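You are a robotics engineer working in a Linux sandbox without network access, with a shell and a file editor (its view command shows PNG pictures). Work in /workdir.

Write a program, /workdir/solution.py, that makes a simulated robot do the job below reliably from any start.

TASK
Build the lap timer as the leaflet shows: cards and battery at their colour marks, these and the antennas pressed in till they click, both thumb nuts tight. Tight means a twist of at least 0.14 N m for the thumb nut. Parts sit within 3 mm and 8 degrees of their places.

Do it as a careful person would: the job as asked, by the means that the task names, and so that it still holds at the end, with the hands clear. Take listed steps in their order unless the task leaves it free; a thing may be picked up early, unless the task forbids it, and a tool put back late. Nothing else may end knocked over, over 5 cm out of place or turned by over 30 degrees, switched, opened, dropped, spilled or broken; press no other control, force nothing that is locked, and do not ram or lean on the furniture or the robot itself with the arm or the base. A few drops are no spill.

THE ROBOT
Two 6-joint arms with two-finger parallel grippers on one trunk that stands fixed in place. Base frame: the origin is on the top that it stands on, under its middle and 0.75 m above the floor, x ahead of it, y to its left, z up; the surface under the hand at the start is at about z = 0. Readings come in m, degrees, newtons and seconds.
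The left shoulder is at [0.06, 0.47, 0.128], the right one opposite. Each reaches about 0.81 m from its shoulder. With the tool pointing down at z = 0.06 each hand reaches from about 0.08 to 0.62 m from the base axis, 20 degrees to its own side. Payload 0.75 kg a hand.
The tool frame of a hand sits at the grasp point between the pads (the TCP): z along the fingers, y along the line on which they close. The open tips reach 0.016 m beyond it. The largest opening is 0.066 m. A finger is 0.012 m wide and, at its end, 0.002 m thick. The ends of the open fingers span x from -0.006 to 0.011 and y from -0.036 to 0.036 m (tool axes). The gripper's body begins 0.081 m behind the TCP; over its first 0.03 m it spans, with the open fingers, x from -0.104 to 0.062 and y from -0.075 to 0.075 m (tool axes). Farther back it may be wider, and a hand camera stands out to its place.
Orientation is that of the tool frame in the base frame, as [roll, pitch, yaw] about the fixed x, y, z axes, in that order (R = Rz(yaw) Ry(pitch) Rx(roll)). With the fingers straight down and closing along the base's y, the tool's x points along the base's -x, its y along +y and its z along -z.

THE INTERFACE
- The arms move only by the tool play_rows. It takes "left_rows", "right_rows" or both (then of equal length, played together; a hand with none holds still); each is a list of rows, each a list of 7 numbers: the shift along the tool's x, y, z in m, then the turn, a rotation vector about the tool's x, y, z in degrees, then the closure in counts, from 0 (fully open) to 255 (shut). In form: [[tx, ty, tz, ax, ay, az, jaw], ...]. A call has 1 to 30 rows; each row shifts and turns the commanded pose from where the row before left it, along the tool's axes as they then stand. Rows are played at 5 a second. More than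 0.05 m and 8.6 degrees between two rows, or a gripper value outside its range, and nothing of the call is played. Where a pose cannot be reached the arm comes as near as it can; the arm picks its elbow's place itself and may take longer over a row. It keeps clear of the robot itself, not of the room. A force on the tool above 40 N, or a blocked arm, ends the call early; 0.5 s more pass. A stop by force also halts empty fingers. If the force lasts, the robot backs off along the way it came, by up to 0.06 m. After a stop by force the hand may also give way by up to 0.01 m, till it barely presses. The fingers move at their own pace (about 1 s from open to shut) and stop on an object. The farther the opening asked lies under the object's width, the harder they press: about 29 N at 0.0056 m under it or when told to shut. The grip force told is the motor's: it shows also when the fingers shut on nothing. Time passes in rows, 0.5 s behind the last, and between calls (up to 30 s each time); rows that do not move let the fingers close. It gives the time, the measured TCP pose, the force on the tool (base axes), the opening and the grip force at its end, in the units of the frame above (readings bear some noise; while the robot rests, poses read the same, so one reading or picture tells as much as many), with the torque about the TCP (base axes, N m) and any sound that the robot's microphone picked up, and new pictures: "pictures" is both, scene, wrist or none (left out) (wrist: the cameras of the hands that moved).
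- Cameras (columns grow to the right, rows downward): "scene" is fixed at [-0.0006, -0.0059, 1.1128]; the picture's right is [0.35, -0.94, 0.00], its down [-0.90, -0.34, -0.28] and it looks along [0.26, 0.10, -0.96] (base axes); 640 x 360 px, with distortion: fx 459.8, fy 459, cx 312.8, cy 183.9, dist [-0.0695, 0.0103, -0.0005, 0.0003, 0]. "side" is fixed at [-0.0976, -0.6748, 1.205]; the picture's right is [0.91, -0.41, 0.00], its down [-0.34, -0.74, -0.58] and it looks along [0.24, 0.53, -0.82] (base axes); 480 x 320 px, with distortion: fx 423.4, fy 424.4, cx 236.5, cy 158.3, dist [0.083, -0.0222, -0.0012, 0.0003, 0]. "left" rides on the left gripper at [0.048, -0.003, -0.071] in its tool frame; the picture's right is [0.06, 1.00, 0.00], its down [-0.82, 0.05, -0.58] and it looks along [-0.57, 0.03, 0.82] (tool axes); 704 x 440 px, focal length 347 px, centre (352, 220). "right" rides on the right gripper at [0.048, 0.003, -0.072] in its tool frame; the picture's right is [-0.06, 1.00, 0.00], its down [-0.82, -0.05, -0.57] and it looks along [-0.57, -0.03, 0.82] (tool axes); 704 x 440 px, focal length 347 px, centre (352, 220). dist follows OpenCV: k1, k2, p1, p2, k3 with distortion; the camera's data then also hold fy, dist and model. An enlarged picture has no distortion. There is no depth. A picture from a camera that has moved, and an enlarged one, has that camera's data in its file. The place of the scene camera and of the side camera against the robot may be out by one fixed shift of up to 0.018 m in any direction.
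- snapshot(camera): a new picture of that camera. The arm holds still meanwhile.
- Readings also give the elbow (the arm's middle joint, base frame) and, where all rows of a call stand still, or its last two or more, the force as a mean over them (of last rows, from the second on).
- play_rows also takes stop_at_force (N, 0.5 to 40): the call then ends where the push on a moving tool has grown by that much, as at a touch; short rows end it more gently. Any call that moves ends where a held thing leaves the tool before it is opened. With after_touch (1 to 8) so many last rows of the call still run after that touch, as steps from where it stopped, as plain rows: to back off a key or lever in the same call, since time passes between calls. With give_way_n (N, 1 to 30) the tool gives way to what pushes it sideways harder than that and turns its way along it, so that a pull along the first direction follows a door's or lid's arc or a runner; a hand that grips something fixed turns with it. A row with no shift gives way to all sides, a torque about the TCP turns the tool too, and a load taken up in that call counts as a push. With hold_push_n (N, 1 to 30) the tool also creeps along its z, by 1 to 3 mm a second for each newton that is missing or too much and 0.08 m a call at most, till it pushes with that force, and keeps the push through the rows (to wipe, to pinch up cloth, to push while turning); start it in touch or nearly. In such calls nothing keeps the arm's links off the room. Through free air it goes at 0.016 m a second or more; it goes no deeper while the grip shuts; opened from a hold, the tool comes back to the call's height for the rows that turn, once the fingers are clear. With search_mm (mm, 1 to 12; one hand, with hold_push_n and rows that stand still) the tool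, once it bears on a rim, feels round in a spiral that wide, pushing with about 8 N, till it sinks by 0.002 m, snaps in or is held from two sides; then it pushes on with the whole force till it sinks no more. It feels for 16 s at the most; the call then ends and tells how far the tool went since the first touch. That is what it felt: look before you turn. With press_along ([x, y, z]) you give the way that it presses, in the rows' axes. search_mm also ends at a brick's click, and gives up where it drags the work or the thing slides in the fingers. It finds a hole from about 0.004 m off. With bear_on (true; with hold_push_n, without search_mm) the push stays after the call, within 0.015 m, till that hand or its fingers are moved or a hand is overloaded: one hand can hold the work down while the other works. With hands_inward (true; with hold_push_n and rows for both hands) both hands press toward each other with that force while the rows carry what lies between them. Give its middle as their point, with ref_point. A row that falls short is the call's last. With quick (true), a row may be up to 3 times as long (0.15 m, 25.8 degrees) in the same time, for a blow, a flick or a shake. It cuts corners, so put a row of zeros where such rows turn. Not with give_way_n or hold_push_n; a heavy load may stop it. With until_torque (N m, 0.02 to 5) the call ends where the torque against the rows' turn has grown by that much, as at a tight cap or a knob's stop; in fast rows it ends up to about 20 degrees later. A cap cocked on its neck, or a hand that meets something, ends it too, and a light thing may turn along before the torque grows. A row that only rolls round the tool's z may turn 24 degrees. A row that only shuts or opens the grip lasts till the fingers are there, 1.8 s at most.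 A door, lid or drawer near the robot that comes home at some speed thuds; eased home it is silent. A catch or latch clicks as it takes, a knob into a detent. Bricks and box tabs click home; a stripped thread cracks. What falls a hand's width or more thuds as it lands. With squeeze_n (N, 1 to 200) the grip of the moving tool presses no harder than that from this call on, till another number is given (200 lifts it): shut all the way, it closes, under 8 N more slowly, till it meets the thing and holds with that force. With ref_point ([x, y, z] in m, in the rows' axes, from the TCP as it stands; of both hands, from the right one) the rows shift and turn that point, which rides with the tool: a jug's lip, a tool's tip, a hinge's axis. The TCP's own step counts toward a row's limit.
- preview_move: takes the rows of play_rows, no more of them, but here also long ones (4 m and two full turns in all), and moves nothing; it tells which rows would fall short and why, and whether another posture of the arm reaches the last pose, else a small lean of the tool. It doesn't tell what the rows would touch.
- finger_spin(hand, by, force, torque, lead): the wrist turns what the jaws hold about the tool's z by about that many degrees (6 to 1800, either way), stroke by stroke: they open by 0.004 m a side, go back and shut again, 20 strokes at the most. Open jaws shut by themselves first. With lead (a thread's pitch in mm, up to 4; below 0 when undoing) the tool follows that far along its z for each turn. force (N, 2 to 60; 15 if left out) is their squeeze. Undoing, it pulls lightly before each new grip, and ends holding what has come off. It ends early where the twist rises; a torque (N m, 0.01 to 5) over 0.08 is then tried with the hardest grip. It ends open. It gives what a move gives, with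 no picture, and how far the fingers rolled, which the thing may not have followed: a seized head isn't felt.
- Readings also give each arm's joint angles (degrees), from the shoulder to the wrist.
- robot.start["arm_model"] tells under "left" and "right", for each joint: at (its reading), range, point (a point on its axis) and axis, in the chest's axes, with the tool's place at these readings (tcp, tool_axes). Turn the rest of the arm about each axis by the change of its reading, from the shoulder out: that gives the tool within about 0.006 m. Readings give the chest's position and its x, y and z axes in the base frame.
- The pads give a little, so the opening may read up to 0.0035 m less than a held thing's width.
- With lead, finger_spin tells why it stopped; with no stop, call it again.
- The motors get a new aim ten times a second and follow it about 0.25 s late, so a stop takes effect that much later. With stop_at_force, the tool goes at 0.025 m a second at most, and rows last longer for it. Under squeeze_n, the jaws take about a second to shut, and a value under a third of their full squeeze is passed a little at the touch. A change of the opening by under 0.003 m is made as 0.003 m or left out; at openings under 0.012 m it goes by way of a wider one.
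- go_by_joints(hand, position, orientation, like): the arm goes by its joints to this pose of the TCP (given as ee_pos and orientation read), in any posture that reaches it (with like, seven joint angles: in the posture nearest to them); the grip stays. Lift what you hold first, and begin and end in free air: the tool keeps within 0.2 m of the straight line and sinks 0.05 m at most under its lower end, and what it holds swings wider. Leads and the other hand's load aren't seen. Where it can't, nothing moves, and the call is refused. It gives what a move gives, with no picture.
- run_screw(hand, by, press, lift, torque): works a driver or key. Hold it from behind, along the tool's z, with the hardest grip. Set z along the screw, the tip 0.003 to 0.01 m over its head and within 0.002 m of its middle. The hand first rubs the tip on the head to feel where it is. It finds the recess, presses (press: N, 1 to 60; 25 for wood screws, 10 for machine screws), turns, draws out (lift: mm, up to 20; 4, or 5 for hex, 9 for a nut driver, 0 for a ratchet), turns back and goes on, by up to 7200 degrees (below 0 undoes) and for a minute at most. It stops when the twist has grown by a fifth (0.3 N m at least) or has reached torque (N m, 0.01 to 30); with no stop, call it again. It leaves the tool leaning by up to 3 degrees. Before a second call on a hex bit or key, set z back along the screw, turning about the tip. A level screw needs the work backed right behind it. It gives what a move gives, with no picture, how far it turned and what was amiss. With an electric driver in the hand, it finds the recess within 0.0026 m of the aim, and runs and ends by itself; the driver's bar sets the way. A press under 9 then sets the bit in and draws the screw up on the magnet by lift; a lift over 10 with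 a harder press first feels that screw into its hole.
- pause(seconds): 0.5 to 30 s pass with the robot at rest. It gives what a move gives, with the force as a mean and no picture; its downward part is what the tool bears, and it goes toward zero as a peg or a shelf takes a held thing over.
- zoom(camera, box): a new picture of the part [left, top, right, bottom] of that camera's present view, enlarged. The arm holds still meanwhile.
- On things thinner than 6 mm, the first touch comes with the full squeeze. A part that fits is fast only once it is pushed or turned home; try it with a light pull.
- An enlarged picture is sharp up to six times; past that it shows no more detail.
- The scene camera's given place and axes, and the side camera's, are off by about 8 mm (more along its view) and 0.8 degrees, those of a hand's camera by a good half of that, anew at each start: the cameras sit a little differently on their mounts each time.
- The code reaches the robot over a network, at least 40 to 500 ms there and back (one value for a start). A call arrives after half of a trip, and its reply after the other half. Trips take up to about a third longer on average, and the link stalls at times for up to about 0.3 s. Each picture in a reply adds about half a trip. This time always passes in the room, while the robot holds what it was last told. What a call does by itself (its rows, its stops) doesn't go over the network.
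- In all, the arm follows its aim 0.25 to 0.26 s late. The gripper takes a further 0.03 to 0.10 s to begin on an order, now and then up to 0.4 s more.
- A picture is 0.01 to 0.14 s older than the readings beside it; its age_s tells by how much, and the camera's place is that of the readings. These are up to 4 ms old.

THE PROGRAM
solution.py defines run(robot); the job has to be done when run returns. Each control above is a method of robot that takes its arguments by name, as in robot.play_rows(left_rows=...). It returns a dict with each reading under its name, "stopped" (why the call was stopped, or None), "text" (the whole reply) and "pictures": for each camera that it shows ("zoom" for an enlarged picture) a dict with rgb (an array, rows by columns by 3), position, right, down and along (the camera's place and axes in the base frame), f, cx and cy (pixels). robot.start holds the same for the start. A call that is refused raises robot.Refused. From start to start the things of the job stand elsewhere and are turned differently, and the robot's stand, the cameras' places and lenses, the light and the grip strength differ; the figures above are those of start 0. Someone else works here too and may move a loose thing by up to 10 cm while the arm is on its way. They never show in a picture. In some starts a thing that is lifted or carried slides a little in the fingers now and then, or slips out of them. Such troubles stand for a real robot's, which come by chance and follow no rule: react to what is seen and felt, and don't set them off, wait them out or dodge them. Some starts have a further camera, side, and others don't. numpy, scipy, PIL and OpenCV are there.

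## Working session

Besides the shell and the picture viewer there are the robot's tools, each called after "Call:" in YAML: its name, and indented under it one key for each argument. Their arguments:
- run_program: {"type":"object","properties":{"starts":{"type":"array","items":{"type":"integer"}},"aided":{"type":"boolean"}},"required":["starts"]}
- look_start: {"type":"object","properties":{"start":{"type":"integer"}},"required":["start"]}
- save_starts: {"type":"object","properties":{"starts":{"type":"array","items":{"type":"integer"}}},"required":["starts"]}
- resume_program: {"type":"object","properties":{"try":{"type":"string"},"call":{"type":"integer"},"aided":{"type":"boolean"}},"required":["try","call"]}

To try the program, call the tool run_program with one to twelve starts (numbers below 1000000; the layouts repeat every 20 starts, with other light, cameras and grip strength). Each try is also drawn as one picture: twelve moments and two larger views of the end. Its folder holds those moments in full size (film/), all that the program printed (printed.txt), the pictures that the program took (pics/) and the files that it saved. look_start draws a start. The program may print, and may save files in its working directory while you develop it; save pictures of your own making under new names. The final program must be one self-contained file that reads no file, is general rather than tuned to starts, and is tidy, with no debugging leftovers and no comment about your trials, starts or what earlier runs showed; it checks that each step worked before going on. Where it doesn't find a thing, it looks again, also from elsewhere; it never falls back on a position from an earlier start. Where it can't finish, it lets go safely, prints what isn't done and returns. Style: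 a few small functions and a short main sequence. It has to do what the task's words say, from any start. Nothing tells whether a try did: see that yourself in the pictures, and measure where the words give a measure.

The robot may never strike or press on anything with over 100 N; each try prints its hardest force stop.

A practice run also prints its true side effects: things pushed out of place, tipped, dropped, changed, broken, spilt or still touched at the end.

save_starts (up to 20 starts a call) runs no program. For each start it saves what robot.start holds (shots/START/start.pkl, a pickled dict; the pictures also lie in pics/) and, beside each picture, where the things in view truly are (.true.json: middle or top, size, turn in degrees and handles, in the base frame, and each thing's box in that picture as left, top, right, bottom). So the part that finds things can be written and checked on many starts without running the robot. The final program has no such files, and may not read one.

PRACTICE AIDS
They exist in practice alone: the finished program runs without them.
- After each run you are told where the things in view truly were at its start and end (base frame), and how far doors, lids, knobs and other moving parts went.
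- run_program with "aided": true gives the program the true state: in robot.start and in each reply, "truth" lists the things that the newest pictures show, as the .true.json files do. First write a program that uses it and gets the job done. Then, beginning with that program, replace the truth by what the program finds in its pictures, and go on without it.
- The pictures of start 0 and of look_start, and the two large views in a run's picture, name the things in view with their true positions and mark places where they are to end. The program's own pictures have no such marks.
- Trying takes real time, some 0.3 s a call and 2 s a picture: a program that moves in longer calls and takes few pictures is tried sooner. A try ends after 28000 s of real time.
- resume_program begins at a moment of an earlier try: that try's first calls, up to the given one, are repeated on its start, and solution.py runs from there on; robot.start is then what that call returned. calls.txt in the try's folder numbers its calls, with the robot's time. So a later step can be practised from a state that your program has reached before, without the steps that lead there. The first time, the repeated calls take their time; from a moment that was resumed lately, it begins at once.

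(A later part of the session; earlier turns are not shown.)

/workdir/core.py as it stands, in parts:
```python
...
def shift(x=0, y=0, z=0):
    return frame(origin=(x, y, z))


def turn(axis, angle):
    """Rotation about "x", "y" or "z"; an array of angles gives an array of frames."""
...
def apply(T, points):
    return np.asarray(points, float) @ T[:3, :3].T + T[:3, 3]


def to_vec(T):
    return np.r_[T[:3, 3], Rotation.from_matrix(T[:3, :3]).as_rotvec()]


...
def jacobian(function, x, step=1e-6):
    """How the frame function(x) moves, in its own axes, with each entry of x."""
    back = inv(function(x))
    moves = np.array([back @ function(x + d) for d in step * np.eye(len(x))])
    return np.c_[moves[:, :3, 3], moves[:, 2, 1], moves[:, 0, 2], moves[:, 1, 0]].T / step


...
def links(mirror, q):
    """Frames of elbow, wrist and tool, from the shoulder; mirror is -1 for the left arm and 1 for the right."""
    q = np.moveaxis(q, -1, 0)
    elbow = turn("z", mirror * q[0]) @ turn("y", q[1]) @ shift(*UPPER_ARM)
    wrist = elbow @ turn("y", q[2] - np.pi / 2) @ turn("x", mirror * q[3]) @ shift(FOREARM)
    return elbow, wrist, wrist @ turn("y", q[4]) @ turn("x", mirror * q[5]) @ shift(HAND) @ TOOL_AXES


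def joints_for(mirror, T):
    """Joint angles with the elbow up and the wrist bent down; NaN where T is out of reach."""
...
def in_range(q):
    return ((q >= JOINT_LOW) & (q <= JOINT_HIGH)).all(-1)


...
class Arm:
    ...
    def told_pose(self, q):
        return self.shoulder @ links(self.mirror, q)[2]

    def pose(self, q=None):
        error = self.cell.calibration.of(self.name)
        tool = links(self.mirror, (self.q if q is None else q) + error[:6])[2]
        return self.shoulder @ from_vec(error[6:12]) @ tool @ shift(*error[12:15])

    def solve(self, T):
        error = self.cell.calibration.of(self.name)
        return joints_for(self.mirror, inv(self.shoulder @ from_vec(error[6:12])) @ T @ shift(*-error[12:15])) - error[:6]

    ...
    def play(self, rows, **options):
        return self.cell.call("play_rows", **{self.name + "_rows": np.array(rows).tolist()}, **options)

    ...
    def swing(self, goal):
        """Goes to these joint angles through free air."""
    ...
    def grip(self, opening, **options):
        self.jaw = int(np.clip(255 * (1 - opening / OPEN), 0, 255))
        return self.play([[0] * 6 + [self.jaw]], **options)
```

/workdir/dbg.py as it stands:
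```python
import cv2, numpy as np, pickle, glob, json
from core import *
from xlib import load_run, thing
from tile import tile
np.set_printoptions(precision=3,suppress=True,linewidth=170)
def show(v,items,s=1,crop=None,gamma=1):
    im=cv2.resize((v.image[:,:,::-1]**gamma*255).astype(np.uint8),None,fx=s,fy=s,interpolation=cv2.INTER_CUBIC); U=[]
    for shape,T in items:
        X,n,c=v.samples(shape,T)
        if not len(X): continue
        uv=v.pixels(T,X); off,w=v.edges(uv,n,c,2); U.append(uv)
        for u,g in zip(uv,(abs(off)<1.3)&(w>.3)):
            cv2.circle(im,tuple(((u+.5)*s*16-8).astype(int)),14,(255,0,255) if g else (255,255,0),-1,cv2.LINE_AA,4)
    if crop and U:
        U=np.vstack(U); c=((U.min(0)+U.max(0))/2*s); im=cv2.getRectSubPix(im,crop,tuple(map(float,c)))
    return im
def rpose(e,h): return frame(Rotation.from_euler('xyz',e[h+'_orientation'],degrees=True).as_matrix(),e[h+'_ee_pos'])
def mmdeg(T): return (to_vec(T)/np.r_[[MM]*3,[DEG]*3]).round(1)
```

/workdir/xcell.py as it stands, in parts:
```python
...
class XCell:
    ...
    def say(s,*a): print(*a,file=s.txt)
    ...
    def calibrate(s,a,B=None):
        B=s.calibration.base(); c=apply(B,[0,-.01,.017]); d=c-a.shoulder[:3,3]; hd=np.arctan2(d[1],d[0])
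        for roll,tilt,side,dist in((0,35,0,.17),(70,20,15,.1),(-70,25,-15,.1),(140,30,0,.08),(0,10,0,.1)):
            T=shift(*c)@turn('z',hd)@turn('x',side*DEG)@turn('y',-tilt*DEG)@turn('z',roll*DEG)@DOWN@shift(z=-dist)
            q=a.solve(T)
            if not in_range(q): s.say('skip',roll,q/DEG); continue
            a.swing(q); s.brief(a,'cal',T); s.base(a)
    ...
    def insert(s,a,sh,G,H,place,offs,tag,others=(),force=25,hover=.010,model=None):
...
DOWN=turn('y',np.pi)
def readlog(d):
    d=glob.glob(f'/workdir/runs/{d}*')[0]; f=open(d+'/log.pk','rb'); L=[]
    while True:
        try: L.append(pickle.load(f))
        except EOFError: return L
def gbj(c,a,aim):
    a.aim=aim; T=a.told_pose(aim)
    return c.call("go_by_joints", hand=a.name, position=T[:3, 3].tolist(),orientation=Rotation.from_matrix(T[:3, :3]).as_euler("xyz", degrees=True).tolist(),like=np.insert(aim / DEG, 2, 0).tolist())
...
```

```bash
cd /workdir && for s in 40 60; do echo "== $s"; grep "SCAN\|PUSH\|touch\|relaxed\|looked\|  H \|open\|shut\|TURN\|back\|stopped" runs/012_start$s/log.txt | cut -c1-260; done
```

```text
== 40
31 t55.9 shut pos [ 343.3 -203.3   77.4] err [-1.   0.  -1.2] [-0.1 -0.1  0.3] F [-0.9, -1.0, 4.0] w 0.0165 32.6
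  H [-1.2 -0.1  0.1  0.2 -1.4  0. ]
  H [-1.2 -0.1  0.9  0.1 -1.4  0. ]
SCAN ant (3, 0) [ 3.  -0.2  7. ] -> [1.  1.2 4.8] Fz 6.0 
SCAN ant (-3, 0) [-4.9  0.8 15.9] -> [-6.9  2.2  4.8] Fz 8.5 
SCAN ant (2.4, 0) [ 4.  -0.1  5.1] -> [1.7 0.8 4.4] Fz 5.0 
SCAN ant (-2.4, 0) [-4.2  1.4 15.5] -> [-6.   2.6  4.5] Fz 8.7 
SCAN ant (1.8, 0) [ 2.5 -0.   6.9] -> [0.1 1.6 4.4] Fz 5.6 
SCAN ant (-1.8, 0) [-3.7  0.5 14.7] -> [-6.4  2.1  4. ] Fz 8.1 
SCAN ant (1.2, 0) [ 1.3 -0.4  6.3] -> [-0.8  0.8  3.3] Fz 5.9 
  H [-0.6 -0.1 -1.   0.1  0.5  0. ]
SCAN ant (-1.2, 0) [-0.9  0.9  7.3] -> [-2.4  1.8  5.3] Fz 5.9 
SCAN ant (0.6, 0) [ 0.6 -0.3  6.7] -> [-1.8  1.2  4.8] Fz 6.4 
SCAN ant (-0.6, 0) [-1.4  0.9 12.9] -> [-4.9  2.8  4.1] Fz 7.7 
touch [-0.1  0.7 11.4]
PUSH ant 4 [-4.   3.9  2.9] F [4.0, 3.1, 6.0] 
PUSH ant 8 [-5.3  4.2  2.4] F [4.0, 3.8, 9.2] 
PUSH ant 12 [-8.8  6.6  0.8] F [5.4, 6.9, 12.8] 
PUSH ant 16 [-12.7   9.4  -1.9] F [7.2, 9.9, 16.1] 
PUSH ant 20 [ -2.7   0.6 -48.6] F [1.0, 1.4, 9.6] 
PUSH ant 24 [ -4.3   2.  -48.7] F [-2.9, -5.4, 25.4] 
PUSH ant 28 [ -5.3   2.6 -48.6] F [-4.3, -7.5, 29.9] 
relaxed [ -5.    2.7 -48.4] [-3.4, -3.7, 5.9]
  H [-2.3 -0.  -2.2  0.   0.6  0. ]
looked [ -6.5   3.4 -47.1]
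119 t167.8 open pos [394.7 -63.4  32.4] err [ 8.9 -6.2  0.2] [-0.1 -0.4 -0.8] F [2.2, -2.1, 5.4] w 0.0402 0.1
129 t180.8 shut pos [ 339.9 -253.7   77.5] err [ 0.2 -0.9 -1.2] [-0.1 -0.   0.2] F [0.2, 0.4, 4.4] w 0.0165 32.8
  H [-0.9  0.1 -0.7 -0.2 -1.5 -0. ]
== 60
31 t53.3 shut pos [462.4 390.8  36.5] err [-0.1 -0.6 -0.4] [ 0.1 -0.2  0.6] F [1.2, -1.1, 6.1] w 0.0574 29.4
  H [ 0.1  0.2 -1.   0.  -0.2  0.4]
  H [ 0.2 -0.  -0.1  0.  -0.2  0.4]
SCAN cover (2.4, 0) [ 1.4 -0.6  9.6] -> [ 1.3 -0.5  9.2] Fz 4.2 
SCAN cover (-2.4, 0) [-1.3 -0.5  5.2] -> [-0.9 -0.4  0.2] Fz 6.6 
SCAN cover (1.8, 0) [ 2.4  0.1 11.1] -> [ 2.6  0.2 10.7] Fz 3.6 
SCAN cover (-1.8, 0) [-2.3 -0.8  7.1] -> [-1.6 -0.6  0.4] Fz 8.9 
SCAN cover (1.2, 0) [ 0.8  1.6 11. ] -> [ 1.1  1.6 10.7] Fz 2.8 
SCAN cover (-1.2, 0) [-1.8  0.1  5.6] -> [-1.8  0.1  5.6] Fz 2.2 
SCAN cover (0.6, 0) [-1.3 -0.4  8.1] -> [-1.1 -0.3  5.1] Fz 2.3 
  H [ 0.2 -0.  -0.2 -0.  -2.8  0.3]
SCAN cover (-0.6, 0) [-0.1 -0.1  9.9] -> [0.4 0.1 0.4] Fz 7.4 
SCAN cover (0, 2.4) [-0.4 -0.4  8.1] -> [-0.5 -0.3  6.2] Fz 3.4 
SCAN cover (0, -2.4) [-1.  -1.2  4.3] -> [-0.5 -0.8  2.6] Fz 3.4 
SCAN cover (0, 1.8) [ 1.5  1.4 10.8] -> [ 1.4  1.4 10.8] Fz 8.2 
SCAN cover (0, -1.8) [-0.9 -1.6  4.8] -> [-0.7 -1.4  0.6] Fz 4.4 
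SCAN cover (0, 1.2) [-0.5 -0.4  9.9] -> [-0.5 -0.4  9.8] Fz 6.7 
SCAN cover (0, -1.2) [-0.7 -0.9  9.1] -> [-0.7 -1.   9. ] Fz 6.7 
  H [ 0.3 -0.  -0.3 -0.  -3.3  0.1]
SCAN cover (0, 0.6) [ 0.9  1.4 10.2] -> [ 0.9  1.4 10.2] Fz 5.8 
SCAN cover (0, -0.6) [-0.4 -0.4  7.6] -> [-0.1 -0.1  0.3] Fz 7.2 
touch [-0.4 -0.4  8. ]
PUSH cover 2 [ 0.3 -0.4  4.7] F [3.6, -5.5, 2.1] 
PUSH cover 4 [ 0.3 -0.4  4.6] F [1.0, -1.1, 5.0] 
PUSH cover 6 [ 0.3 -0.5  4.6] F [0.9, -1.3, 7.4] 
relaxed [ 0.2 -0.5  4.6] [0.6, -1.3, 7.1]
  H [ 0.3 -0.  -0.3 -0.1 -4.5  0.2]
looked [ 1.3 -0.1  3.3]
150 t189.3 open pos [324.7  18.6  54. ] err [-0.3  0.2 -0.8] [0.1 0.1 0. ] F [-0.4, 0.1, 1.5] w 0.0661 0.1
161 t203.2 shut pos [ 122.  -287.5   18.7] err [-0.2 -0.2 -0.6] [0.1 0.1 0.5] F [0.2, 1.2, 2.1] w 0.0186 29.8
  H [ 0.   0.6 -1.4 -0.1 -0.7 -0. ]
  H [ 0.2  0.  -1.2 -0.  -0.8 -0. ]
SCAN nut (3, 0) [ 3.3 -0.4  8.8] -> [ 1.3 -0.6  4.2] Fz 5.1 
SCAN nut (-3, 0) [-3.7  0.1 10.2] -> [-4.1  0.5  4.2] Fz 7.9 
SCAN nut (2.4, 0) [ 2.6 -0.   8.1] -> [2.8 0.2 7.1] Fz 4.5 
SCAN nut (-2.4, 0) [-2.7  0.   9.9] -> [-3.2  0.7  4.5] Fz 7.5 
SCAN nut (1.8, 0) [ 2.5 -0.2  7.3] -> [ 2.5 -0.2  7.3] Fz 4.1 
SCAN nut (-1.8, 0) [-1.9  1.2 10.3] -> [-2.2  1.3  4.5] Fz 6.2 
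SCAN nut (1.2, 0) [ 1.  -0.5  7.5] -> [ 0.9 -0.4  7.5] Fz 6.2 
  H [-0.5  0.  -1.3 -0.  -1.  -0. ]
SCAN nut (-1.2, 0) [-0.4 -0.5  6.6] -> [-0.4 -0.6  6.5] Fz 6.2 
SCAN nut (0.6, 0) [-0.  -0.7  5.6] -> [-0.2 -0.7  5.1] Fz 5.3 
SCAN nut (-0.6, 0) [-0.5  0.4  8. ] -> [-0.8 -0.   5.8] Fz 1.4 
touch [-0.5  0.3 10. ]
PUSH nut 2 [-0.6 -0.1  4.7] F [-0.5, 0.6, 8.5] 
PUSH nut 4 [-0.5 -0.1  4.7] F [0.2, -0.7, 6.5] 
relaxed [-0.5 -0.1  4.7] [1.5, 1.7, 7.3]
  H [ 0.4  0.  -0.5 -0.  -0.9 -0. ]
looked [ 0.3 -0.5  3.8]
back [ 1.2 -0.6  1.1] [  56.212   23.875   85.771   -0.724   70.013 -139.641]
TURN 305.9 [ 1.1 -0.6  0.2] [ 56.075  23.917  85.883  -0.483  69.807 139.24 ] [0.13, 0.09, 0.06] [-1.2, -2.9, 5.0] None [([0.34, 0.02, 0.031], -91.0, 0), ([0.319, -0.092, 0.065], 160.0, 0)]
back [ 3.  -1.3 -3.2] [  56.082   24.175   86.175   -0.544   69.821 -139.529]
TURN 318.0 [ 2.8 -0.5 -3.7] [ 55.958  24.282  86.103  -0.52   69.725 139.538] [0.16, -0.09, 0.14] [-1.6, -2.3, 3.8] None [([0.34, 0.02, 0.031], -91.0, 0), ([0.319, -0.092, 0.065], -112.0, 0)]
back [ 5.5  6.6 -3.4] [  55.234   24.242   86.089   -0.879   69.319 -139.455]
TURN 331.3 [-1.3 -0.9 -3.8] [ 56.241  24.364  85.97   -0.427  69.058 139.293] [-0.04, 0.15, 0.1] [2.9, 4.4, 6.3] None [([0.34, 0.02, 0.031], -91.0, 0), ([0.319, -0.092, 0.064], 25.0, 0)]
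back [ 3.3  8.3 -3.8] [  55.232   24.433   85.863   -0.911   68.854 -139.545]
    264 play_rows ['stopped in row 13 (right hand): the held thing left the tool; the commanded pose is now the measured one']
TURN 344.7 [-11.3 -10.7  -4. ] [ 57.549  24.392  85.956   0.433  68.18  106.203] [0.08, -0.01, -0.1] [2.3, 2.0, 1.7] None [([0.341, 0.018, 0.031], -91.0, 0), ([0.32, -0.093, 0.064], -154.0, 0)]
back [-6.2 -4.3 -4.1] [  56.861   24.23    86.239   -0.189   68.1   -139.279]
TURN 356.1 [-10.4 -10.2  -8.7] [ 57.489  24.824  86.202   0.348  67.81  139.965] [-0.04, 0.07, 0.07] [0.2, 0.0, 2.5] None [([0.353, 0.025, 0.031], -85.0, 0), ([0.344, -0.088, 0.064], 99.0, 0)]
back [ -7.5 -12.2 -13.4] [  57.588   25.089   86.742    0.26    67.835 -139.81 ]
TURN 367.4 [-10.7 -11.5 -29.5] [ 57.643  26.498  87.716   0.393  64.907 139.381] [-0.04, 0.07, 0.04] [0.8, 1.1, 2.4] None [([0.359, 0.03, 0.031], -82.0, 0), ([0.356, -0.083, 0.064], 101.0, 0)]
back [ -7.1 -11.9 -34. ] [  57.409   26.762   88.232    0.565   64.837 -140.03 ]
TURN 378.7 [ -8.7 -10.9 -50.6] [ 57.52   28.403  88.93    0.293  62.362 139.485] [-0.08, 0.09, 0.07] [-0.6, -1.6, 2.6] None [([0.367, 0.059, 0.031], -80.0, 0), ([0.368, -0.055, 0.064], 103.0, 0)]
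back [ -1.4  -6.3 -54.7] [  56.788   28.706   89.311   -0.208   62.536 -139.317]
TURN 390.0 [ -8.  -11.9 -59. ] [ 57.503  29.15   89.445   0.482  61.372 139.371] [0.1, -0.03, 0.1] [-1.1, 0.6, 7.5] None [([0.357, 0.076, 0.031], -87.0, 0), ([0.343, -0.036, 0.064], 55.0, 0)]
back [ -0.2   0.6 -58.5] [  56.007   29.104   89.437   -0.235   61.373 -139.08 ]
TURN 401.9 [ -8.3 -12.6 -58.6] [ 57.563  29.141  89.396   0.568  61.495 139.291] [0.12, -0.08, 0.12] [-0.8, -0.1, 5.8] None [([0.356, 0.078, 0.031], -88.0, 0), ([0.341, -0.035, 0.064], 29.0, 0)]
back [ -1.3  -2.5 -58.5] [  56.275   29.071   89.495    0.075   61.51  -139.061]
TURN 413.7 [ -8.3 -14.1 -58.6] [ 57.617  29.141  89.397   0.828  61.685 139.521] [0.13, 0.01, 0.06] [-1.0, -1.1, 6.0] None [([0.355, 0.079, 0.031], -88.0, 0), ([0.339, -0.034, 0.063], -11.0, 0)]
296 t416.1 open pos [297.  -81.1  16.3] err [-9.5  1.6  1. ] [-0.4  1.1  1.1] F [-3.4, -1.7, 10.6] w 0.0388 0.0
```

```bash
cd /workdir
cat > c1.py <<'EOF'
from xcell import *
import sys
def jac(m,q):
    T=links(m,q)[2]; J=jacobian(lambda x:links(m,x)[2],q); R=T[:3,:3]
    return np.r_[R@J[:3],R@J[3:]]
def data(runs,hand):
    m=-1 if hand=='left' else 1; sh=shift(.06,-m*.47,.128); D=[]
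    for r in runs:
        for e in readlog(r):
            if e['call']=='go_by_joints' and e['kw']['hand']==hand and not e['stopped']:
                aim=np.delete(e['kw']['like'],2)*DEG; q=joints_for(m,inv(sh)@rpose(e,hand))
                W=np.r_[e[hand+'_contact_force'],e[hand+'_torque']]
                D.append(np.r_[aim-q,-jac(m,q).T@W,q])
    return np.array(D)
if __name__=='__main__':
    D=data(sys.argv[2:],sys.argv[1]); D=D[np.isfinite(D).all(1)]; print(len(D))
    for j in range(6):
        A=np.c_[D[:,j],np.ones(len(D))]; k,*_=np.linalg.lstsq(A,D[:,6+j],rcond=None)
        print(j,'K',k.round(2),'res',(D[:,6+j]-A@k).std().round(3),'tau sd',D[:,6+j].std().round(3),'lag pct',np.percentile(D[:,j]/DEG,[2,25,50,75,98]).round(2))
EOF
python3 c1.py left 011_start0; python3 c1.py left 012_start0; python3 c1.py right 012_start60
```

```text
112
0 K [43.19 -0.  ] res 0.35 tau sd 0.429 lag pct [-0.46 -0.25  0.21  0.38  0.53]
1 K [59.11  0.62] res 0.994 tau sd 1.161 lag pct [-2.14 -1.56 -1.07 -0.6  -0.04]
2 K [144.63   1.38] res 1.039 tau sd 1.666 lag pct [-1.47 -1.06 -0.84 -0.15  0.22]
3 K [-0.26  0.05] res 0.179 tau sd 0.179 lag pct [-0.27 -0.12  0.01  0.18  0.61]
4 K [-12.63   0.04] res 0.927 tau sd 0.928 lag pct [-0.57 -0.27 -0.07  0.08  0.51]
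5 K [ 6.07 -0.  ] res 0.049 tau sd 0.06 lag pct [-0.69 -0.13  0.08  0.17  0.59]
169
0 K [41.73  0.05] res 0.284 tau sd 0.369 lag pct [-0.54 -0.22  0.19  0.32  0.67]
1 K [120.13   2.33] res 1.692 tau sd 1.953 lag pct [-1.7  -1.41 -0.96 -0.51 -0.22]
2 K [212.91   1.99] res 1.152 tau sd 2.232 lag pct [-1.38 -0.96 -0.42 -0.03  0.37]
3 K [5.14 0.02] res 0.207 tau sd 0.208 lag pct [-0.49 -0.1  -0.01  0.08  0.33]
4 K [-34.51  -0.15] res 1.121 tau sd 1.141 lag pct [-0.82 -0.26 -0.04  0.18  0.46]
5 K [ 7.59 -0.02] res 0.045 tau sd 0.054 lag pct [-0.41 -0.12  0.01  0.12  0.53]
95
0 K [67.83 -0.01] res 0.312 tau sd 0.502 lag pct [-0.36 -0.07  0.03  0.29  1.04]
1 K [91.47  1.88] res 1.165 tau sd 1.443 lag pct [-1.88 -1.4  -0.94 -0.46 -0.22]
2 K [175.94   1.93] res 0.971 tau sd 1.705 lag pct [-1.28 -0.93 -0.31 -0.09  0.18]
3 K [27.74 -0.01] res 0.139 tau sd 0.16 lag pct [-0.25 -0.05  0.    0.07  0.51]
4 K [-39.3    0.23] res 0.87 tau sd 0.895 lag pct [-0.6  -0.22  0.02  0.21  0.57]
5 K [11.99 -0.01] res 0.046 tau sd 0.069 lag pct [-0.77 -0.19 -0.07  0.02  0.35]
```

```bash
cd /workdir && cat >> xcell.py <<'EOF'
def follow(a,aims,**kw):
    P=[a.told_pose(q) for q in [a.aim,*aims]]
    rows=[[*(to_vec(inv(A)@B)/np.r_[1,1,1,DEG,DEG,DEG]),a.jaw] for A,B in zip(P,P[1:])]
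    a.aim=aims[-1]; return a.play(rows,**kw)
K0=np.array([43,265,227,10.4,37,10.4])
def lean(a,point,f,K=K0):
    J=jacobian(lambda q:shift(*apply(a.pose(q),point)),a.q)[:3]
    return J.T@f/K
EOF
cat > solution.py <<'EOF'
import sys; sys.path.insert(0,'/workdir')
from xcell import *
def run(robot):
    k=int(os.getcwd().split('start')[-1])
    c=XCell(robot); a=c.left; b=c.right
    b.swing(b.solve(shift(.2,-.3,.2)@DOWN)); c.calibrate(a); a.grip(0); tip=np.array([3.4,0,16])*MM; D=[]
    for p,R in(((.2,0),np.eye(4)),((.2,-.02),turn('x',-.5)@turn('z',-1.5)),((.2,0),turn('y',-.45)),((.45,.22),turn('y',-.3)),((.12,.15),turn('z',-1)),((.2,0),turn('y',.3)@turn('z',-1))):
        T=shift(*p,0)@R@DOWN@shift(*-tip)
        if not in_range(a.solve(T)): c.say('skip'); continue
        a.swing(a.solve(shift(z=.12)@T)); a.swing(a.solve(shift(z=.02)@T)); gbj(c,a,a.solve(shift(z=-.001)@T)+np.array([0,-1,-.4,0,0,0])*DEG)
        a0=a.aim; P0=a.pose(); c.say('touch',apply(P0,tip)/MM,(a.aim-a.q)/DEG)
        for f in(5,10,15,20,25,15,5,25):
            aim=a0+lean(a,tip,-f*UP)
            r=follow(a,list(np.linspace(a.aim,aim,5)[1:])+[aim]*2) if k==0 else gbj(c,a,aim)
            c.say(f,((apply(a.pose(),tip)-apply(P0,tip))/MM).round(1),mmdeg(inv(P0)@a.pose())[3:],r['left_contact_force'],r['left_torque'],r['stopped'])
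            D.append((a.aim,a.q,r['left_contact_force'],r['left_torque'],f))
        gbj(c,a,a.solve(shift(z=.12)@T))
    pickle.dump(D,open('D.pk','wb'))
EOF
```

```text
(no output)
```

Call:
run_program:
  starts: [0,20]
  aided: true

```text
start 0: the program ran to its end; ended at 139 s after 84 calls; force stops 0; side effects: none; picture: runs/013_start0/film.png
truly, at the start (base frame, m): timer base middle [0.346, 0.02, 0.031], turned -90.0 degrees; timer cover middle [0.461, 0.395, 0.02], turned 115.0 degrees; receiver card middle [0.265, 0.308, 0.025], turned -159.0 degrees; receiver card middle [0.238, 0.379, 0.025], turned -159.0 degrees; receiver card middle [0.279, 0.273, 0.026], turned -159.0 degrees; receiver card middle [0.251, 0.344, 0.025], turned -159.0 degrees; timer battery middle [0.203, 0.129, 0.011], turned -56.0 degrees; thumb nut middle [0.401, -0.19, 0.007], turned 154.0 degrees; thumb nut middle [0.124, -0.289, 0.007], turned 78.0 degrees; antenna middle [0.342, -0.206, 0.043], turned 177.0 degrees; antenna middle [0.34, -0.253, 0.043], turned 177.0 degrees; antenna middle [0.337, -0.301, 0.043], turned 177.0 degrees; antenna middle [0.334, -0.349, 0.043], turned 177.0 degrees; antenna holder middle [0.338, -0.277, 0.007], turned -93.0 degrees; card holder middle [0.269, 0.306, 0.007], turned -69.0 degrees; leaflet middle [0.577, 0.006, 0.133], turned -86.0 degrees
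truly, at the end (base frame, m): timer base middle [0.346, 0.02, 0.031], turned -90.0 degrees; timer cover middle [0.461, 0.395, 0.02], turned 115.0 degrees; receiver card middle [0.265, 0.308, 0.025], turned -159.0 degrees; receiver card middle [0.238, 0.379, 0.025], turned -159.0 degrees; receiver card middle [0.279, 0.273, 0.026], turned -159.0 degrees; receiver card middle [0.251, 0.344, 0.025], turned -159.0 degrees; timer battery middle [0.203, 0.129, 0.011], turned -56.0 degrees; thumb nut middle [0.401, -0.19, 0.007], turned 154.0 degrees; thumb nut middle [0.124, -0.289, 0.007], turned 78.0 degrees; antenna middle [0.342, -0.206, 0.043], turned 177.0 degrees; antenna middle [0.34, -0.253, 0.043], turned 177.0 degrees; antenna middle [0.337, -0.301, 0.043], turned 177.0 degrees; antenna middle [0.334, -0.349, 0.043], turned 177.0 degrees; antenna holder middle [0.338, -0.277, 0.007], turned -93.0 degrees; card holder middle [0.269, 0.306, 0.007], turned -69.0 degrees; leaflet middle [0.577, 0.006, 0.133], turned -86.0 degrees

start 20: the program ran to its end; ended at 96 s after 84 calls; force stops 0; side effects: none; picture: runs/013_start20/film.png
truly, at the start (base frame, m): timer base middle [0.346, 0.02, 0.031], turned -90.0 degrees; timer cover middle [0.461, 0.395, 0.02], turned 115.0 degrees; receiver card middle [0.265, 0.308, 0.025], turned -159.0 degrees; receiver card middle [0.238, 0.379, 0.025], turned -159.0 degrees; receiver card middle [0.279, 0.273, 0.026], turned -159.0 degrees; receiver card middle [0.251, 0.344, 0.025], turned -159.0 degrees; timer battery middle [0.203, 0.129, 0.011], turned -56.0 degrees; thumb nut middle [0.401, -0.19, 0.007], turned 154.0 degrees; thumb nut middle [0.124, -0.289, 0.007], turned 78.0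 degrees; antenna middle [0.342, -0.206, 0.043], turned 177.0 degrees; antenna middle [0.34, -0.253, 0.043], turned 177.0 degrees; antenna middle [0.337, -0.301, 0.043], turned 177.0 degrees; antenna middle [0.334, -0.349, 0.043], turned 177.0 degrees; card holder middle [0.269, 0.306, 0.007], turned -69.0 degrees; antenna holder middle [0.338, -0.277, 0.007], turned -93.0 degrees; leaflet middle [0.577, 0.006, 0.133], turned -86.0 degrees
truly, at the end (base frame, m): timer base middle [0.346, 0.02, 0.031], turned -90.0 degrees; timer cover middle [0.461, 0.395, 0.02], turned 115.0 degrees; receiver card middle [0.265, 0.308, 0.025], turned -159.0 degrees; receiver card middle [0.238, 0.379, 0.025], turned -159.0 degrees; receiver card middle [0.279, 0.273, 0.026], turned -159.0 degrees; receiver card middle [0.251, 0.344, 0.025], turned -159.0 degrees; timer battery middle [0.203, 0.129, 0.011], turned -56.0 degrees; thumb nut middle [0.401, -0.19, 0.007], turned 154.0 degrees; thumb nut middle [0.124, -0.289, 0.007], turned 78.0 degrees; antenna middle [0.342, -0.206, 0.043], turned 177.0 degrees; antenna middle [0.34, -0.253, 0.043], turned 177.0 degrees; antenna middle [0.337, -0.301, 0.043], turned 177.0 degrees; antenna middle [0.334, -0.349, 0.043], turned 177.0 degrees; antenna holder middle [0.338, -0.277, 0.007], turned -93.0 degrees; card holder middle [0.269, 0.306, 0.007], turned -69.0 degrees; leaflet middle [0.577, 0.006, 0.133], turned -86.0 degrees
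```

```bash
cd /workdir && grep -v "cal pos\|  base" runs/013_start0/log.txt | cut -c1-110; echo; grep -v "cal pos\|  base" runs/013_start20/log.txt | cut -c1-110 | head -19; cat > c2.py <<'EOF'
from c1 import *
for r in('013_start0','013_start20'):
    D=pickle.load(open(f'runs/{r}/D.pk','rb')); X=[];Y=[]
    for g in range(0,len(D),8):
        x=np.array([d[0]-d[1] for d in D[g:g+8]]); y=np.array([-jac(-1,d[1]).T@np.r_[d[2],d[3]] for d in D[g:g+8]])
        X.append(x-x.mean(0)); Y.append(y-y.mean(0))
    X=np.vstack(X);Y=np.vstack(Y); k=(X*Y).sum(0)/(X*X).sum(0); print(r,k,(Y-X*k).std(0),Y.std(0))
EOF
python3 c2.py
```

```text
touch [200.724  -2.342   5.701] [ 0.065 -0.427 -0.032 -0.161 -0.259  0.111]
5 [-0.7  2.4 -5.9] [-0.5  0.1  0.1] [0.2, -0.4, 5.8] [-0.05, -0.03, 0.02] None
10 [-0.7  2.5 -5.8] [-0.5 -0.   0.1] [-0.3, 4.0, 8.5] [-0.16, 0.17, 0.01] None
15 [-0.7  2.4 -5.9] [-0.8  0.   0.2] [-1.7, 4.5, 13.4] [-0.2, 0.13, 0.1] None
20 [-0.7  2.5 -5.8] [-0.6 -0.   0.2] [-0.3, 0.1, 18.4] [-0.14, 0.24, 0.0] None
25 [-0.7  2.5 -5.9] [-0.6 -0.1  0.2] [-0.3, 2.2, 22.7] [-0.18, 0.26, 0.06] None
15 [-0.7  2.5 -5.9] [-0.6 -0.1  0.2] [-1.4, 2.2, 13.9] [-0.21, 0.25, 0.07] None
5 [-0.7  2.5 -6. ] [-0.6 -0.1  0.2] [1.1, -3.1, 5.6] [0.07, 0.08, 0.01] None
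25 [-0.7  2.5 -5.9] [-0.6 -0.1  0.2] [-0.5, 2.3, 22.7] [-0.19, 0.29, 0.03] None
touch [201.621 -22.104   5.761] [ 0.059 -0.427  0.021  0.496 -0.401 -0.532]
5 [-1.9  2.  -3.5] [0.1 0.3 0.7] [-0.2, 0.0, 5.2] [-0.11, -0.06, 0.02] None
10 [-1.9  2.  -3.5] [0.1 0.5 1.1] [-1.4, -0.4, 9.9] [-0.2, -0.15, 0.11] None
15 [-2.1  2.1 -3.4] [-0.   0.7  1.9] [-0.1, -4.3, 10.5] [-0.39, -0.07, 0.09] None
20 [-2.1  2.2 -3.5] [-0.2  0.9  2.4] [1.7, -8.3, 15.3] [-0.36, -0.08, 0.09] None
25 [-2.2  2.2 -3.4] [-0.2  0.9  2.7] [0.4, -7.3, 21.1] [-0.49, -0.16, 0.16] None
15 [-2.1  2.3 -3.4] [0.1 0.9 2. ] [1.8, -9.0, 13.1] [-0.11, -0.07, -0.04] None
5 [-2.   2.2 -3.5] [0.1 0.7 1. ] [2.0, -2.3, 7.5] [0.11, 0.04, -0.06] None
25 [-2.2  2.5 -3.4] [-0.4  1.   2.8] [1.1, -10.8, 18.7] [-0.49, -0.18, 0.16] None
touch [198.199  -3.364   5.027] [-0.053 -0.51   0.176 -0.666 -0.25   0.581]
5 [-0.9  1.9 -3.1] [-0.1  0.3 -0.5] [1.5, -1.2, 10.9] [0.15, -0.03, -0.1] None
10 [-0.8  2.1 -3.4] [-0.2  1.6 -1.9] [3.4, -1.0, 13.9] [0.0, -0.11, -0.15] None
15 [-0.8  2.4 -3.4] [-0.2  2.8 -3.2] [3.8, -0.1, 17.9] [-0.2, -0.07, -0.07] None
20 [-0.5  2.5 -3.3] [-0.2  3.7 -4.2] [5.1, -4.4, 25.9] [-0.02, -0.12, -0.06] None
25 [-0.5  2.6 -3.3] [-0.2  4.3 -4.8] [6.5, -5.0, 32.3] [-0.01, -0.13, -0.14] None
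15 [-0.6  2.4 -3.1] [-0.3  3.1 -3.5] [4.9, -3.6, 16.0] [-0.2, 0.18, 0.04] None
5 [-1.   2.1 -3.3] [-0.3  1.2 -1.6] [0.1, 3.4, 6.8] [-0.17, 0.11, 0.07] None
25 [-0.7  2.8 -3.4] [-0.2  5.1 -5.6] [8.1, -2.0, 28.2] [-0.18, -0.12, -0.14] None
touch [452.238 218.229   6.009] [-0.034 -0.495  0.29  -0.143 -0.766  0.181]
5 [-3.3  0.5 -4.1] [ 0.2  0.4 -0.3] [0.8, -1.5, 8.0] [0.17, 0.13, -0.02] None
10 [-3.3  0.6 -4.1] [ 0.3  0.7 -0.8] [2.6, -1.5, 11.5] [0.11, 0.1, 0.0] None
15 [-3.2  0.7 -4.2] [ 0.6  1.  -1.6] [0.8, 1.8, 14.8] [-0.14, -0.12, 0.02] None
20 [-3.   0.8 -4.3] [ 0.8  1.1 -2. ] [5.1, -2.2, 20.4] [0.06, 0.08, 0.03] None
25 [-3.1  0.9 -4.4] [ 0.9  1.4 -2.5] [7.5, -1.5, 21.7] [-0.07, -0.14, 0.04] None
15 [-3.1  0.8 -4.3] [ 0.5  1.2 -1.7] [0.5, 1.4, 13.8] [-0.21, -0.12, 0.03] None
5 [-3.1  0.7 -4.3] [ 0.1  0.7 -0.7] [3.0, -2.9, 7.5] [0.04, 0.15, -0.01] None
25 [-3.1  0.9 -4.4] [ 0.9  1.5 -2.5] [8.9, -3.3, 23.5] [0.08, 0.06, -0.03] None
touch [120.357 146.046   5.258] [-0.188 -0.274  0.13   0.242 -0.385 -0.063]
5 [-0.3  2.1 -3.9] [-0.1  0.3 -0. ] [0.2, -1.7, 2.3] [0.02, 0.01, 0.01] None
10 [-0.5  3.4 -5.7] [-0.2  0.6 -0. ] [0.0, -2.3, 6.7] [0.13, 0.04, 0.05] None
15 [-0.5  3.3 -5.6] [-0.2  0.5 -0. ] [0.9, -4.1, 10.6] [0.13, 0.05, -0.01] None
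20 [-0.5  3.4 -5.6] [-0.2  0.6 -0. ] [0.4, -0.7, 15.4] [-0.04, 0.05, 0.07] None
25 [-0.5  3.3 -5.6] [-0.1  0.6 -0. ] [0.5, -0.6, 20.2] [0.06, 0.18, 0.05] None
15 [-0.5  3.4 -5.7] [-0.2  0.6 -0. ] [0.8, -1.5, 10.0] [-0.06, -0.03, 0.08] None
5 [-0.6  3.3 -5.7] [-0.1  0.7 -0. ] [0.5, 1.7, 3.1] [-0.1, 0.03, -0.01] None
25 [-0.6  3.3 -5.7] [-0.2  0.8 -0. ] [0.7, 2.5, 18.9] [-0.1, 0.13, 0.04] None
touch [201.933  -2.27    5.275] [-0.007 -0.424 -0.043  0.275 -0.074 -0.319]
5 [ 0.9  1.9 -4.5] [-0.5  0.4  0.2] [-3.6, 5.5, 5.5] [-0.17, 0.02, 0.13] None
10 [ 0.9  2.  -4.6] [-1.4  0.2  0.8] [-2.7, 1.5, 11.9] [-0.21, 0.15, 0.09] None
15 [ 1.   2.  -4.6] [-2.3 -0.1  1.3] [-3.8, 2.5, 17.0] [-0.21, 0.18, 0.06] None
20 [ 1.   2.1 -4.7] [-3.  -0.2  1.9] [-2.4, -4.3, 24.5] [-0.03, 0.37, 0.12] None
25 [ 1.1  2.3 -4.7] [-3.7 -0.4  2.4] [-4.3, 0.2, 28.1] [-0.22, 0.32, 0.11] None
15 [ 1.1  2.2 -4.7] [-2.6 -0.1  1.6] [-2.3, -0.7, 17.4] [-0.09, 0.04, 0.02] None
5 [ 1.1  2.1 -4.7] [-1.2  0.1  0.7] [0.1, -1.2, 5.3] [-0.07, -0.1, -0.06] None
25 [ 1.2  2.2 -4.8] [-4.4 -0.4  2.9] [-6.7, 3.4, 26.5] [-0.27, 0.3, 0.18] None

touch [200.423  -2.569   4.803] [-0.082 -0.653  0.189  0.106 -0.445 -0.348]
5 [-0.7  2.8 -5.2] [-0.6  0.2  0.1] [-0.6, -2.5, 6.7] [0.03, 0.05, 0.05] None
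10 [-0.7  2.7 -5.1] [-0.5  0.2  0.1] [0.0, -4.7, 12.3] [0.16, 0.14, 0.02] None
15 [-0.7  2.7 -5.1] [-0.5  0.2  0.1] [0.2, -1.5, 15.1] [0.07, 0.2, 0.17] None
20 [-0.7  2.7 -5.1] [-0.5  0.2  0.2] [-1.1, 2.2, 19.1] [-0.16, 0.23, 0.22] None
25 [-0.7  2.8 -5.1] [-0.5  0.2  0.2] [0.4, -4.0, 26.8] [0.1, 0.31, 0.23] None
15 [-0.7  2.7 -5.1] [-0.5  0.2  0.2] [0.0, -1.3, 16.3] [0.07, 0.23, -0.01] None
5 [-0.7  2.7 -5.2] [-0.5  0.2  0.2] [-0.4, 2.7, 5.4] [-0.1, 0.12, 0.04] None
25 [-0.7  2.8 -5.1] [-0.4  0.2  0.2] [1.0, -5.3, 26.0] [0.1, 0.27, 0.22] None
touch [201.36  -22.243   6.233] [ 0.042 -0.308 -0.179  0.172 -0.105 -0.092]
5 [-0.6  1.7 -3.9] [0.1 0.5 0.3] [-0.1, -3.2, 10.6] [0.13, 0.1, -0.01] None
10 [-0.7  1.8 -3.8] [0.  0.7 0.8] [0.4, -2.8, 7.8] [-0.3, -0.03, 0.2] None
15 [-0.8  1.9 -3.8] [-0.   0.8  1.2] [1.8, -7.8, 13.1] [-0.06, 0.14, 0.09] None
20 [-0.8  1.8 -3.9] [-0.2  0.9  1.8] [1.1, -8.1, 19.5] [-0.17, 0.12, 0.07] None
25 [-0.9  1.9 -3.8] [-0.4  1.2  2.7] [3.5, -13.4, 21.7] [-0.03, 0.2, -0.05] None
15 [-0.9  1.9 -3.9] [-0.2  1.1  2.1] [2.0, -7.3, 13.6] [-0.01, -0.02, -0.1] None
5 [-0.7  1.9 -3.9] [0.2 0.8 0.5] [1.1, -2.7, 8.7] [0.15, 0.06, 0.0] None
25 [-0.9  2.  -3.8] [-0.4  1.1  2.3] [0.9, -8.8, 19.9] [-0.49, 0.02, 0.2] None
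touch [198.759  -3.134   5.585] [-0.004 -0.347 -0.023 -0.555 -0.072  0.469]
013_start0 [ 76.033 234.329 218.803  45.231  70.78    3.55 ] [0.272 0.678 1.094 0.178 0.395 0.061] [0.55  3.375 2.45  0.533 0.663 0.061]
013_start20 [ 93.151 240.053 243.623  40.151  65.499  13.992] [0.295 0.718 0.765 0.183 0.299 0.08 ] [0.618 3.475 2.463 0.557 0.584 0.082]
```

```bash
cd /workdir
cat > c3.py <<'EOF'
from c1 import *
def data2(run,hand):
    m=-1 if hand=='left' else 1; sh=shift(.06,-m*.47,.128); D=[]; prev=None; t0=0
    for e in readlog(run):
        if hand+'_ee_pos' not in e: continue
        q=joints_for(m,inv(sh)@rpose(e,hand))
        if e['call']=='go_by_joints' and e['kw']['hand']==hand and not e['stopped'] and prev is not None and e[hand+'_contact_force'][2]<4.5:
            aim=np.delete(e['kw']['like'],2)*DEG; el,wr,tl=links(m,q); hd=np.r_[np.cos(m*q[0]),np.sin(m*q[0]),0]
            D.append(np.r_[(aim-q)/DEG,(q-prev)/DEG,el[:3,3]@hd,wr[:3,3]@hd,tl[:3,3]@hd,jac(m,q)[2],e['time']-t0])
        prev=q; t0=e['time']
    return np.array(D)
for run,hand in(('011_start0','left'),('011_start20','left'),('012_start0','left'),('012_start20','left'),('012_start40','right'),('012_start60','right'),('013_start0','left'),('005_start3','left')):
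  try:
    D=data2(run,hand); D=D[np.isfinite(D).all(1)]; print(run,len(D))
    for j in range(6):
        mv=D[:,6+j]; ok=abs(mv)>.5
        A=np.c_[np.sign(mv),D[:,15+j] if j in(1,2,3,4) else 0*mv,np.ones(len(D))*(j in(1,2))][ok]; k=np.linalg.lstsq(A,D[ok,j],rcond=None)[0]
        r=D[ok,j]-A@k; s=np.sign(mv[ok]); am=abs(mv[ok])
        print('  ',j,ok.sum(),'fric,lever,const',k.round(2),'res',r.std().round(2),'by size',[round(float((r*s)[(am>a)&(am<=b)].mean()+k[0]),2) if ((am>a)&(am<=b)).any() else None for a,b in((.5,1.2),(1.2,2.5),(2.5,8),(8,400))])
  except Exception as e: print(run,e)
EOF
python3 c3.py 2>&1 | grep -v Warn
```

```text
011_start0 112
   0 60 fric,lever,const [0.29 0.   0.  ] res 0.12 by size [0.29, 0.28, 0.41, 0.18]
   1 26 fric,lever,const [0.47 3.77 0.69] res 0.2 by size [0.43, 0.65, 0.31, 0.56]
   2 76 fric,lever,const [ 0.5  -0.44 -0.68] res 0.22 by size [0.57, 0.4, 0.54, 0.32]
   3 15 fric,lever,const [0.09 5.5  0.  ] res 0.28 by size [-0.03, 0.24, None, 0.35]
   4 84 fric,lever,const [0.15 2.66 0.  ] res 0.24 by size [-0.01, 0.17, 0.16, 0.18]
   5 30 fric,lever,const [0.23 0.   0.  ] res 0.33 by size [0.07, 0.28, 0.54, 0.42]
011_start20 112
   0 45 fric,lever,const [0.26 0.   0.  ] res 0.11 by size [0.28, 0.22, 0.32, 0.12]
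   1 25 fric,lever,const [0.5  3.09 0.43] res 0.24 by size [0.47, 0.57, 0.15, 0.7]
   2 76 fric,lever,const [ 0.54  0.21 -0.52] res 0.22 by size [0.5, 0.55, 0.61, 0.67]
   3 12 fric,lever,const [0.03 3.26 0.  ] res 0.24 by size [-0.11, 0.02, None, 0.46]
   4 82 fric,lever,const [0.18 2.61 0.  ] res 0.22 by size [0.04, 0.19, 0.18, 0.21]
   5 25 fric,lever,const [0.19 0.   0.  ] res 0.26 by size [0.04, 0.37, 0.14, 0.24]
012_start0 142
   0 55 fric,lever,const [0.31 0.   0.  ] res 0.08 by size [0.31, 0.3, 0.35, 0.34]
   1 25 fric,lever,const [0.55 2.48 0.28] res 0.12 by size [0.54, 0.62, 0.69, 0.51]
   2 44 fric,lever,const [ 0.51  1.44 -0.15] res 0.2 by size [0.45, 0.61, 0.47, 0.6]
   3 15 fric,lever,const [0.19 3.06 0.  ] res 0.14 by size [0.21, 0.19, 0.06, 0.23]
   4 89 fric,lever,const [0.17 2.85 0.  ] res 0.19 by size [0.11, 0.21, 0.15, 0.1]
   5 21 fric,lever,const [0.43 0.   0.  ] res 0.19 by size [0.41, 0.31, 0.3, 0.5]
012_start20 105
   0 35 fric,lever,const [0.32 0.   0.  ] res 0.1 by size [0.31, 0.34, None, 0.35]
   1 22 fric,lever,const [0.53 2.94 0.46] res 0.11 by size [0.51, 0.54, 0.59, 0.53]
   2 29 fric,lever,const [ 0.56  0.48 -0.42] res 0.16 by size [0.56, None, 0.49, 0.6]
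   3 18 fric,lever,const [0.17 2.71 0.  ] res 0.17 by size [0.14, 0.13, 0.22, 0.21]
   4 65 fric,lever,const [0.24 1.6  0.  ] res 0.21 by size [0.12, 0.3, 0.35, 0.11]
   5 22 fric,lever,const [0.37 0.   0.  ] res 0.23 by size [0.39, None, 0.29, 0.39]
012_start40 73
   0 37 fric,lever,const [0.28 0.   0.  ] res 0.07 by size [0.28, None, 0.14, 0.31]
   1 11 fric,lever,const [0.73 3.59 0.71] res 0.12 by size [0.94, 0.65, 0.66, 0.72]
   2 50 fric,lever,const [ 0.52  1.63 -0.03] res 0.22 by size [0.58, 0.42, 0.56, 0.51]
   3 4 fric,lever,const [-0.14  7.25  0.  ] res 0.03 by size [-0.17, None, None, -0.13]
   4 54 fric,lever,const [0.21 0.77 0.  ] res 0.23 by size [0.02, 0.29, 0.02, 0.14]
   5 10 fric,lever,const [0.21 0.   0.  ] res 0.1 by size [None, None, 0.06, 0.23]
012_start60 81
   0 37 fric,lever,const [0.2 0.  0. ] res 0.23 by size [0.24, -0.48, None, 0.26]
   1 13 fric,lever,const [0.68 3.18 0.46] res 0.13 by size [0.65, 0.58, 0.68, 0.74]
   2 43 fric,lever,const [ 0.52  0.54 -0.39] res 0.14 by size [0.52, 0.33, 0.52, 0.57]
   3 6 fric,lever,const [-0.39 12.26  0.  ] res 0.16 by size [-0.42, None, None, -0.37]
   4 53 fric,lever,const [0.25 1.79 0.  ] res 0.22 by size [0.04, 0.32, 0.37, 0.23]
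   5 15 fric,lever,const [0.32 0.   0.  ] res 0.28 by size [None, None, None, 0.32]
013_start0 29
   0 12 fric,lever,const [0.3 0.  0. ] res 0.12 by size [None, 0.12, 0.38, 0.33]
   1 29 fric,lever,const [ 0.61  1.68 -0.21] res 0.13 by size [0.61, 0.53, 0.68, 0.59]
   2 27 fric,lever,const [ 0.54  0.88 -0.33] res 0.15 by size [0.64, 0.54, 0.39, 0.55]
   3 18 fric,lever,const [0.07 4.01 0.  ] res 0.16 by size [-0.02, 0.24, -0.05, 0.15]
   4 29 fric,lever,const [0.2 1.1 0. ] res 0.19 by size [None, 0.36, 0.32, 0.17]
   5 24 fric,lever,const [0.36 0.   0.  ] res 0.24 by size [0.37, 0.53, 0.27, 0.38]
005_start3 [Errno 2] No such file or directory: '/workdir/runs/005_start3/log.pk'
```

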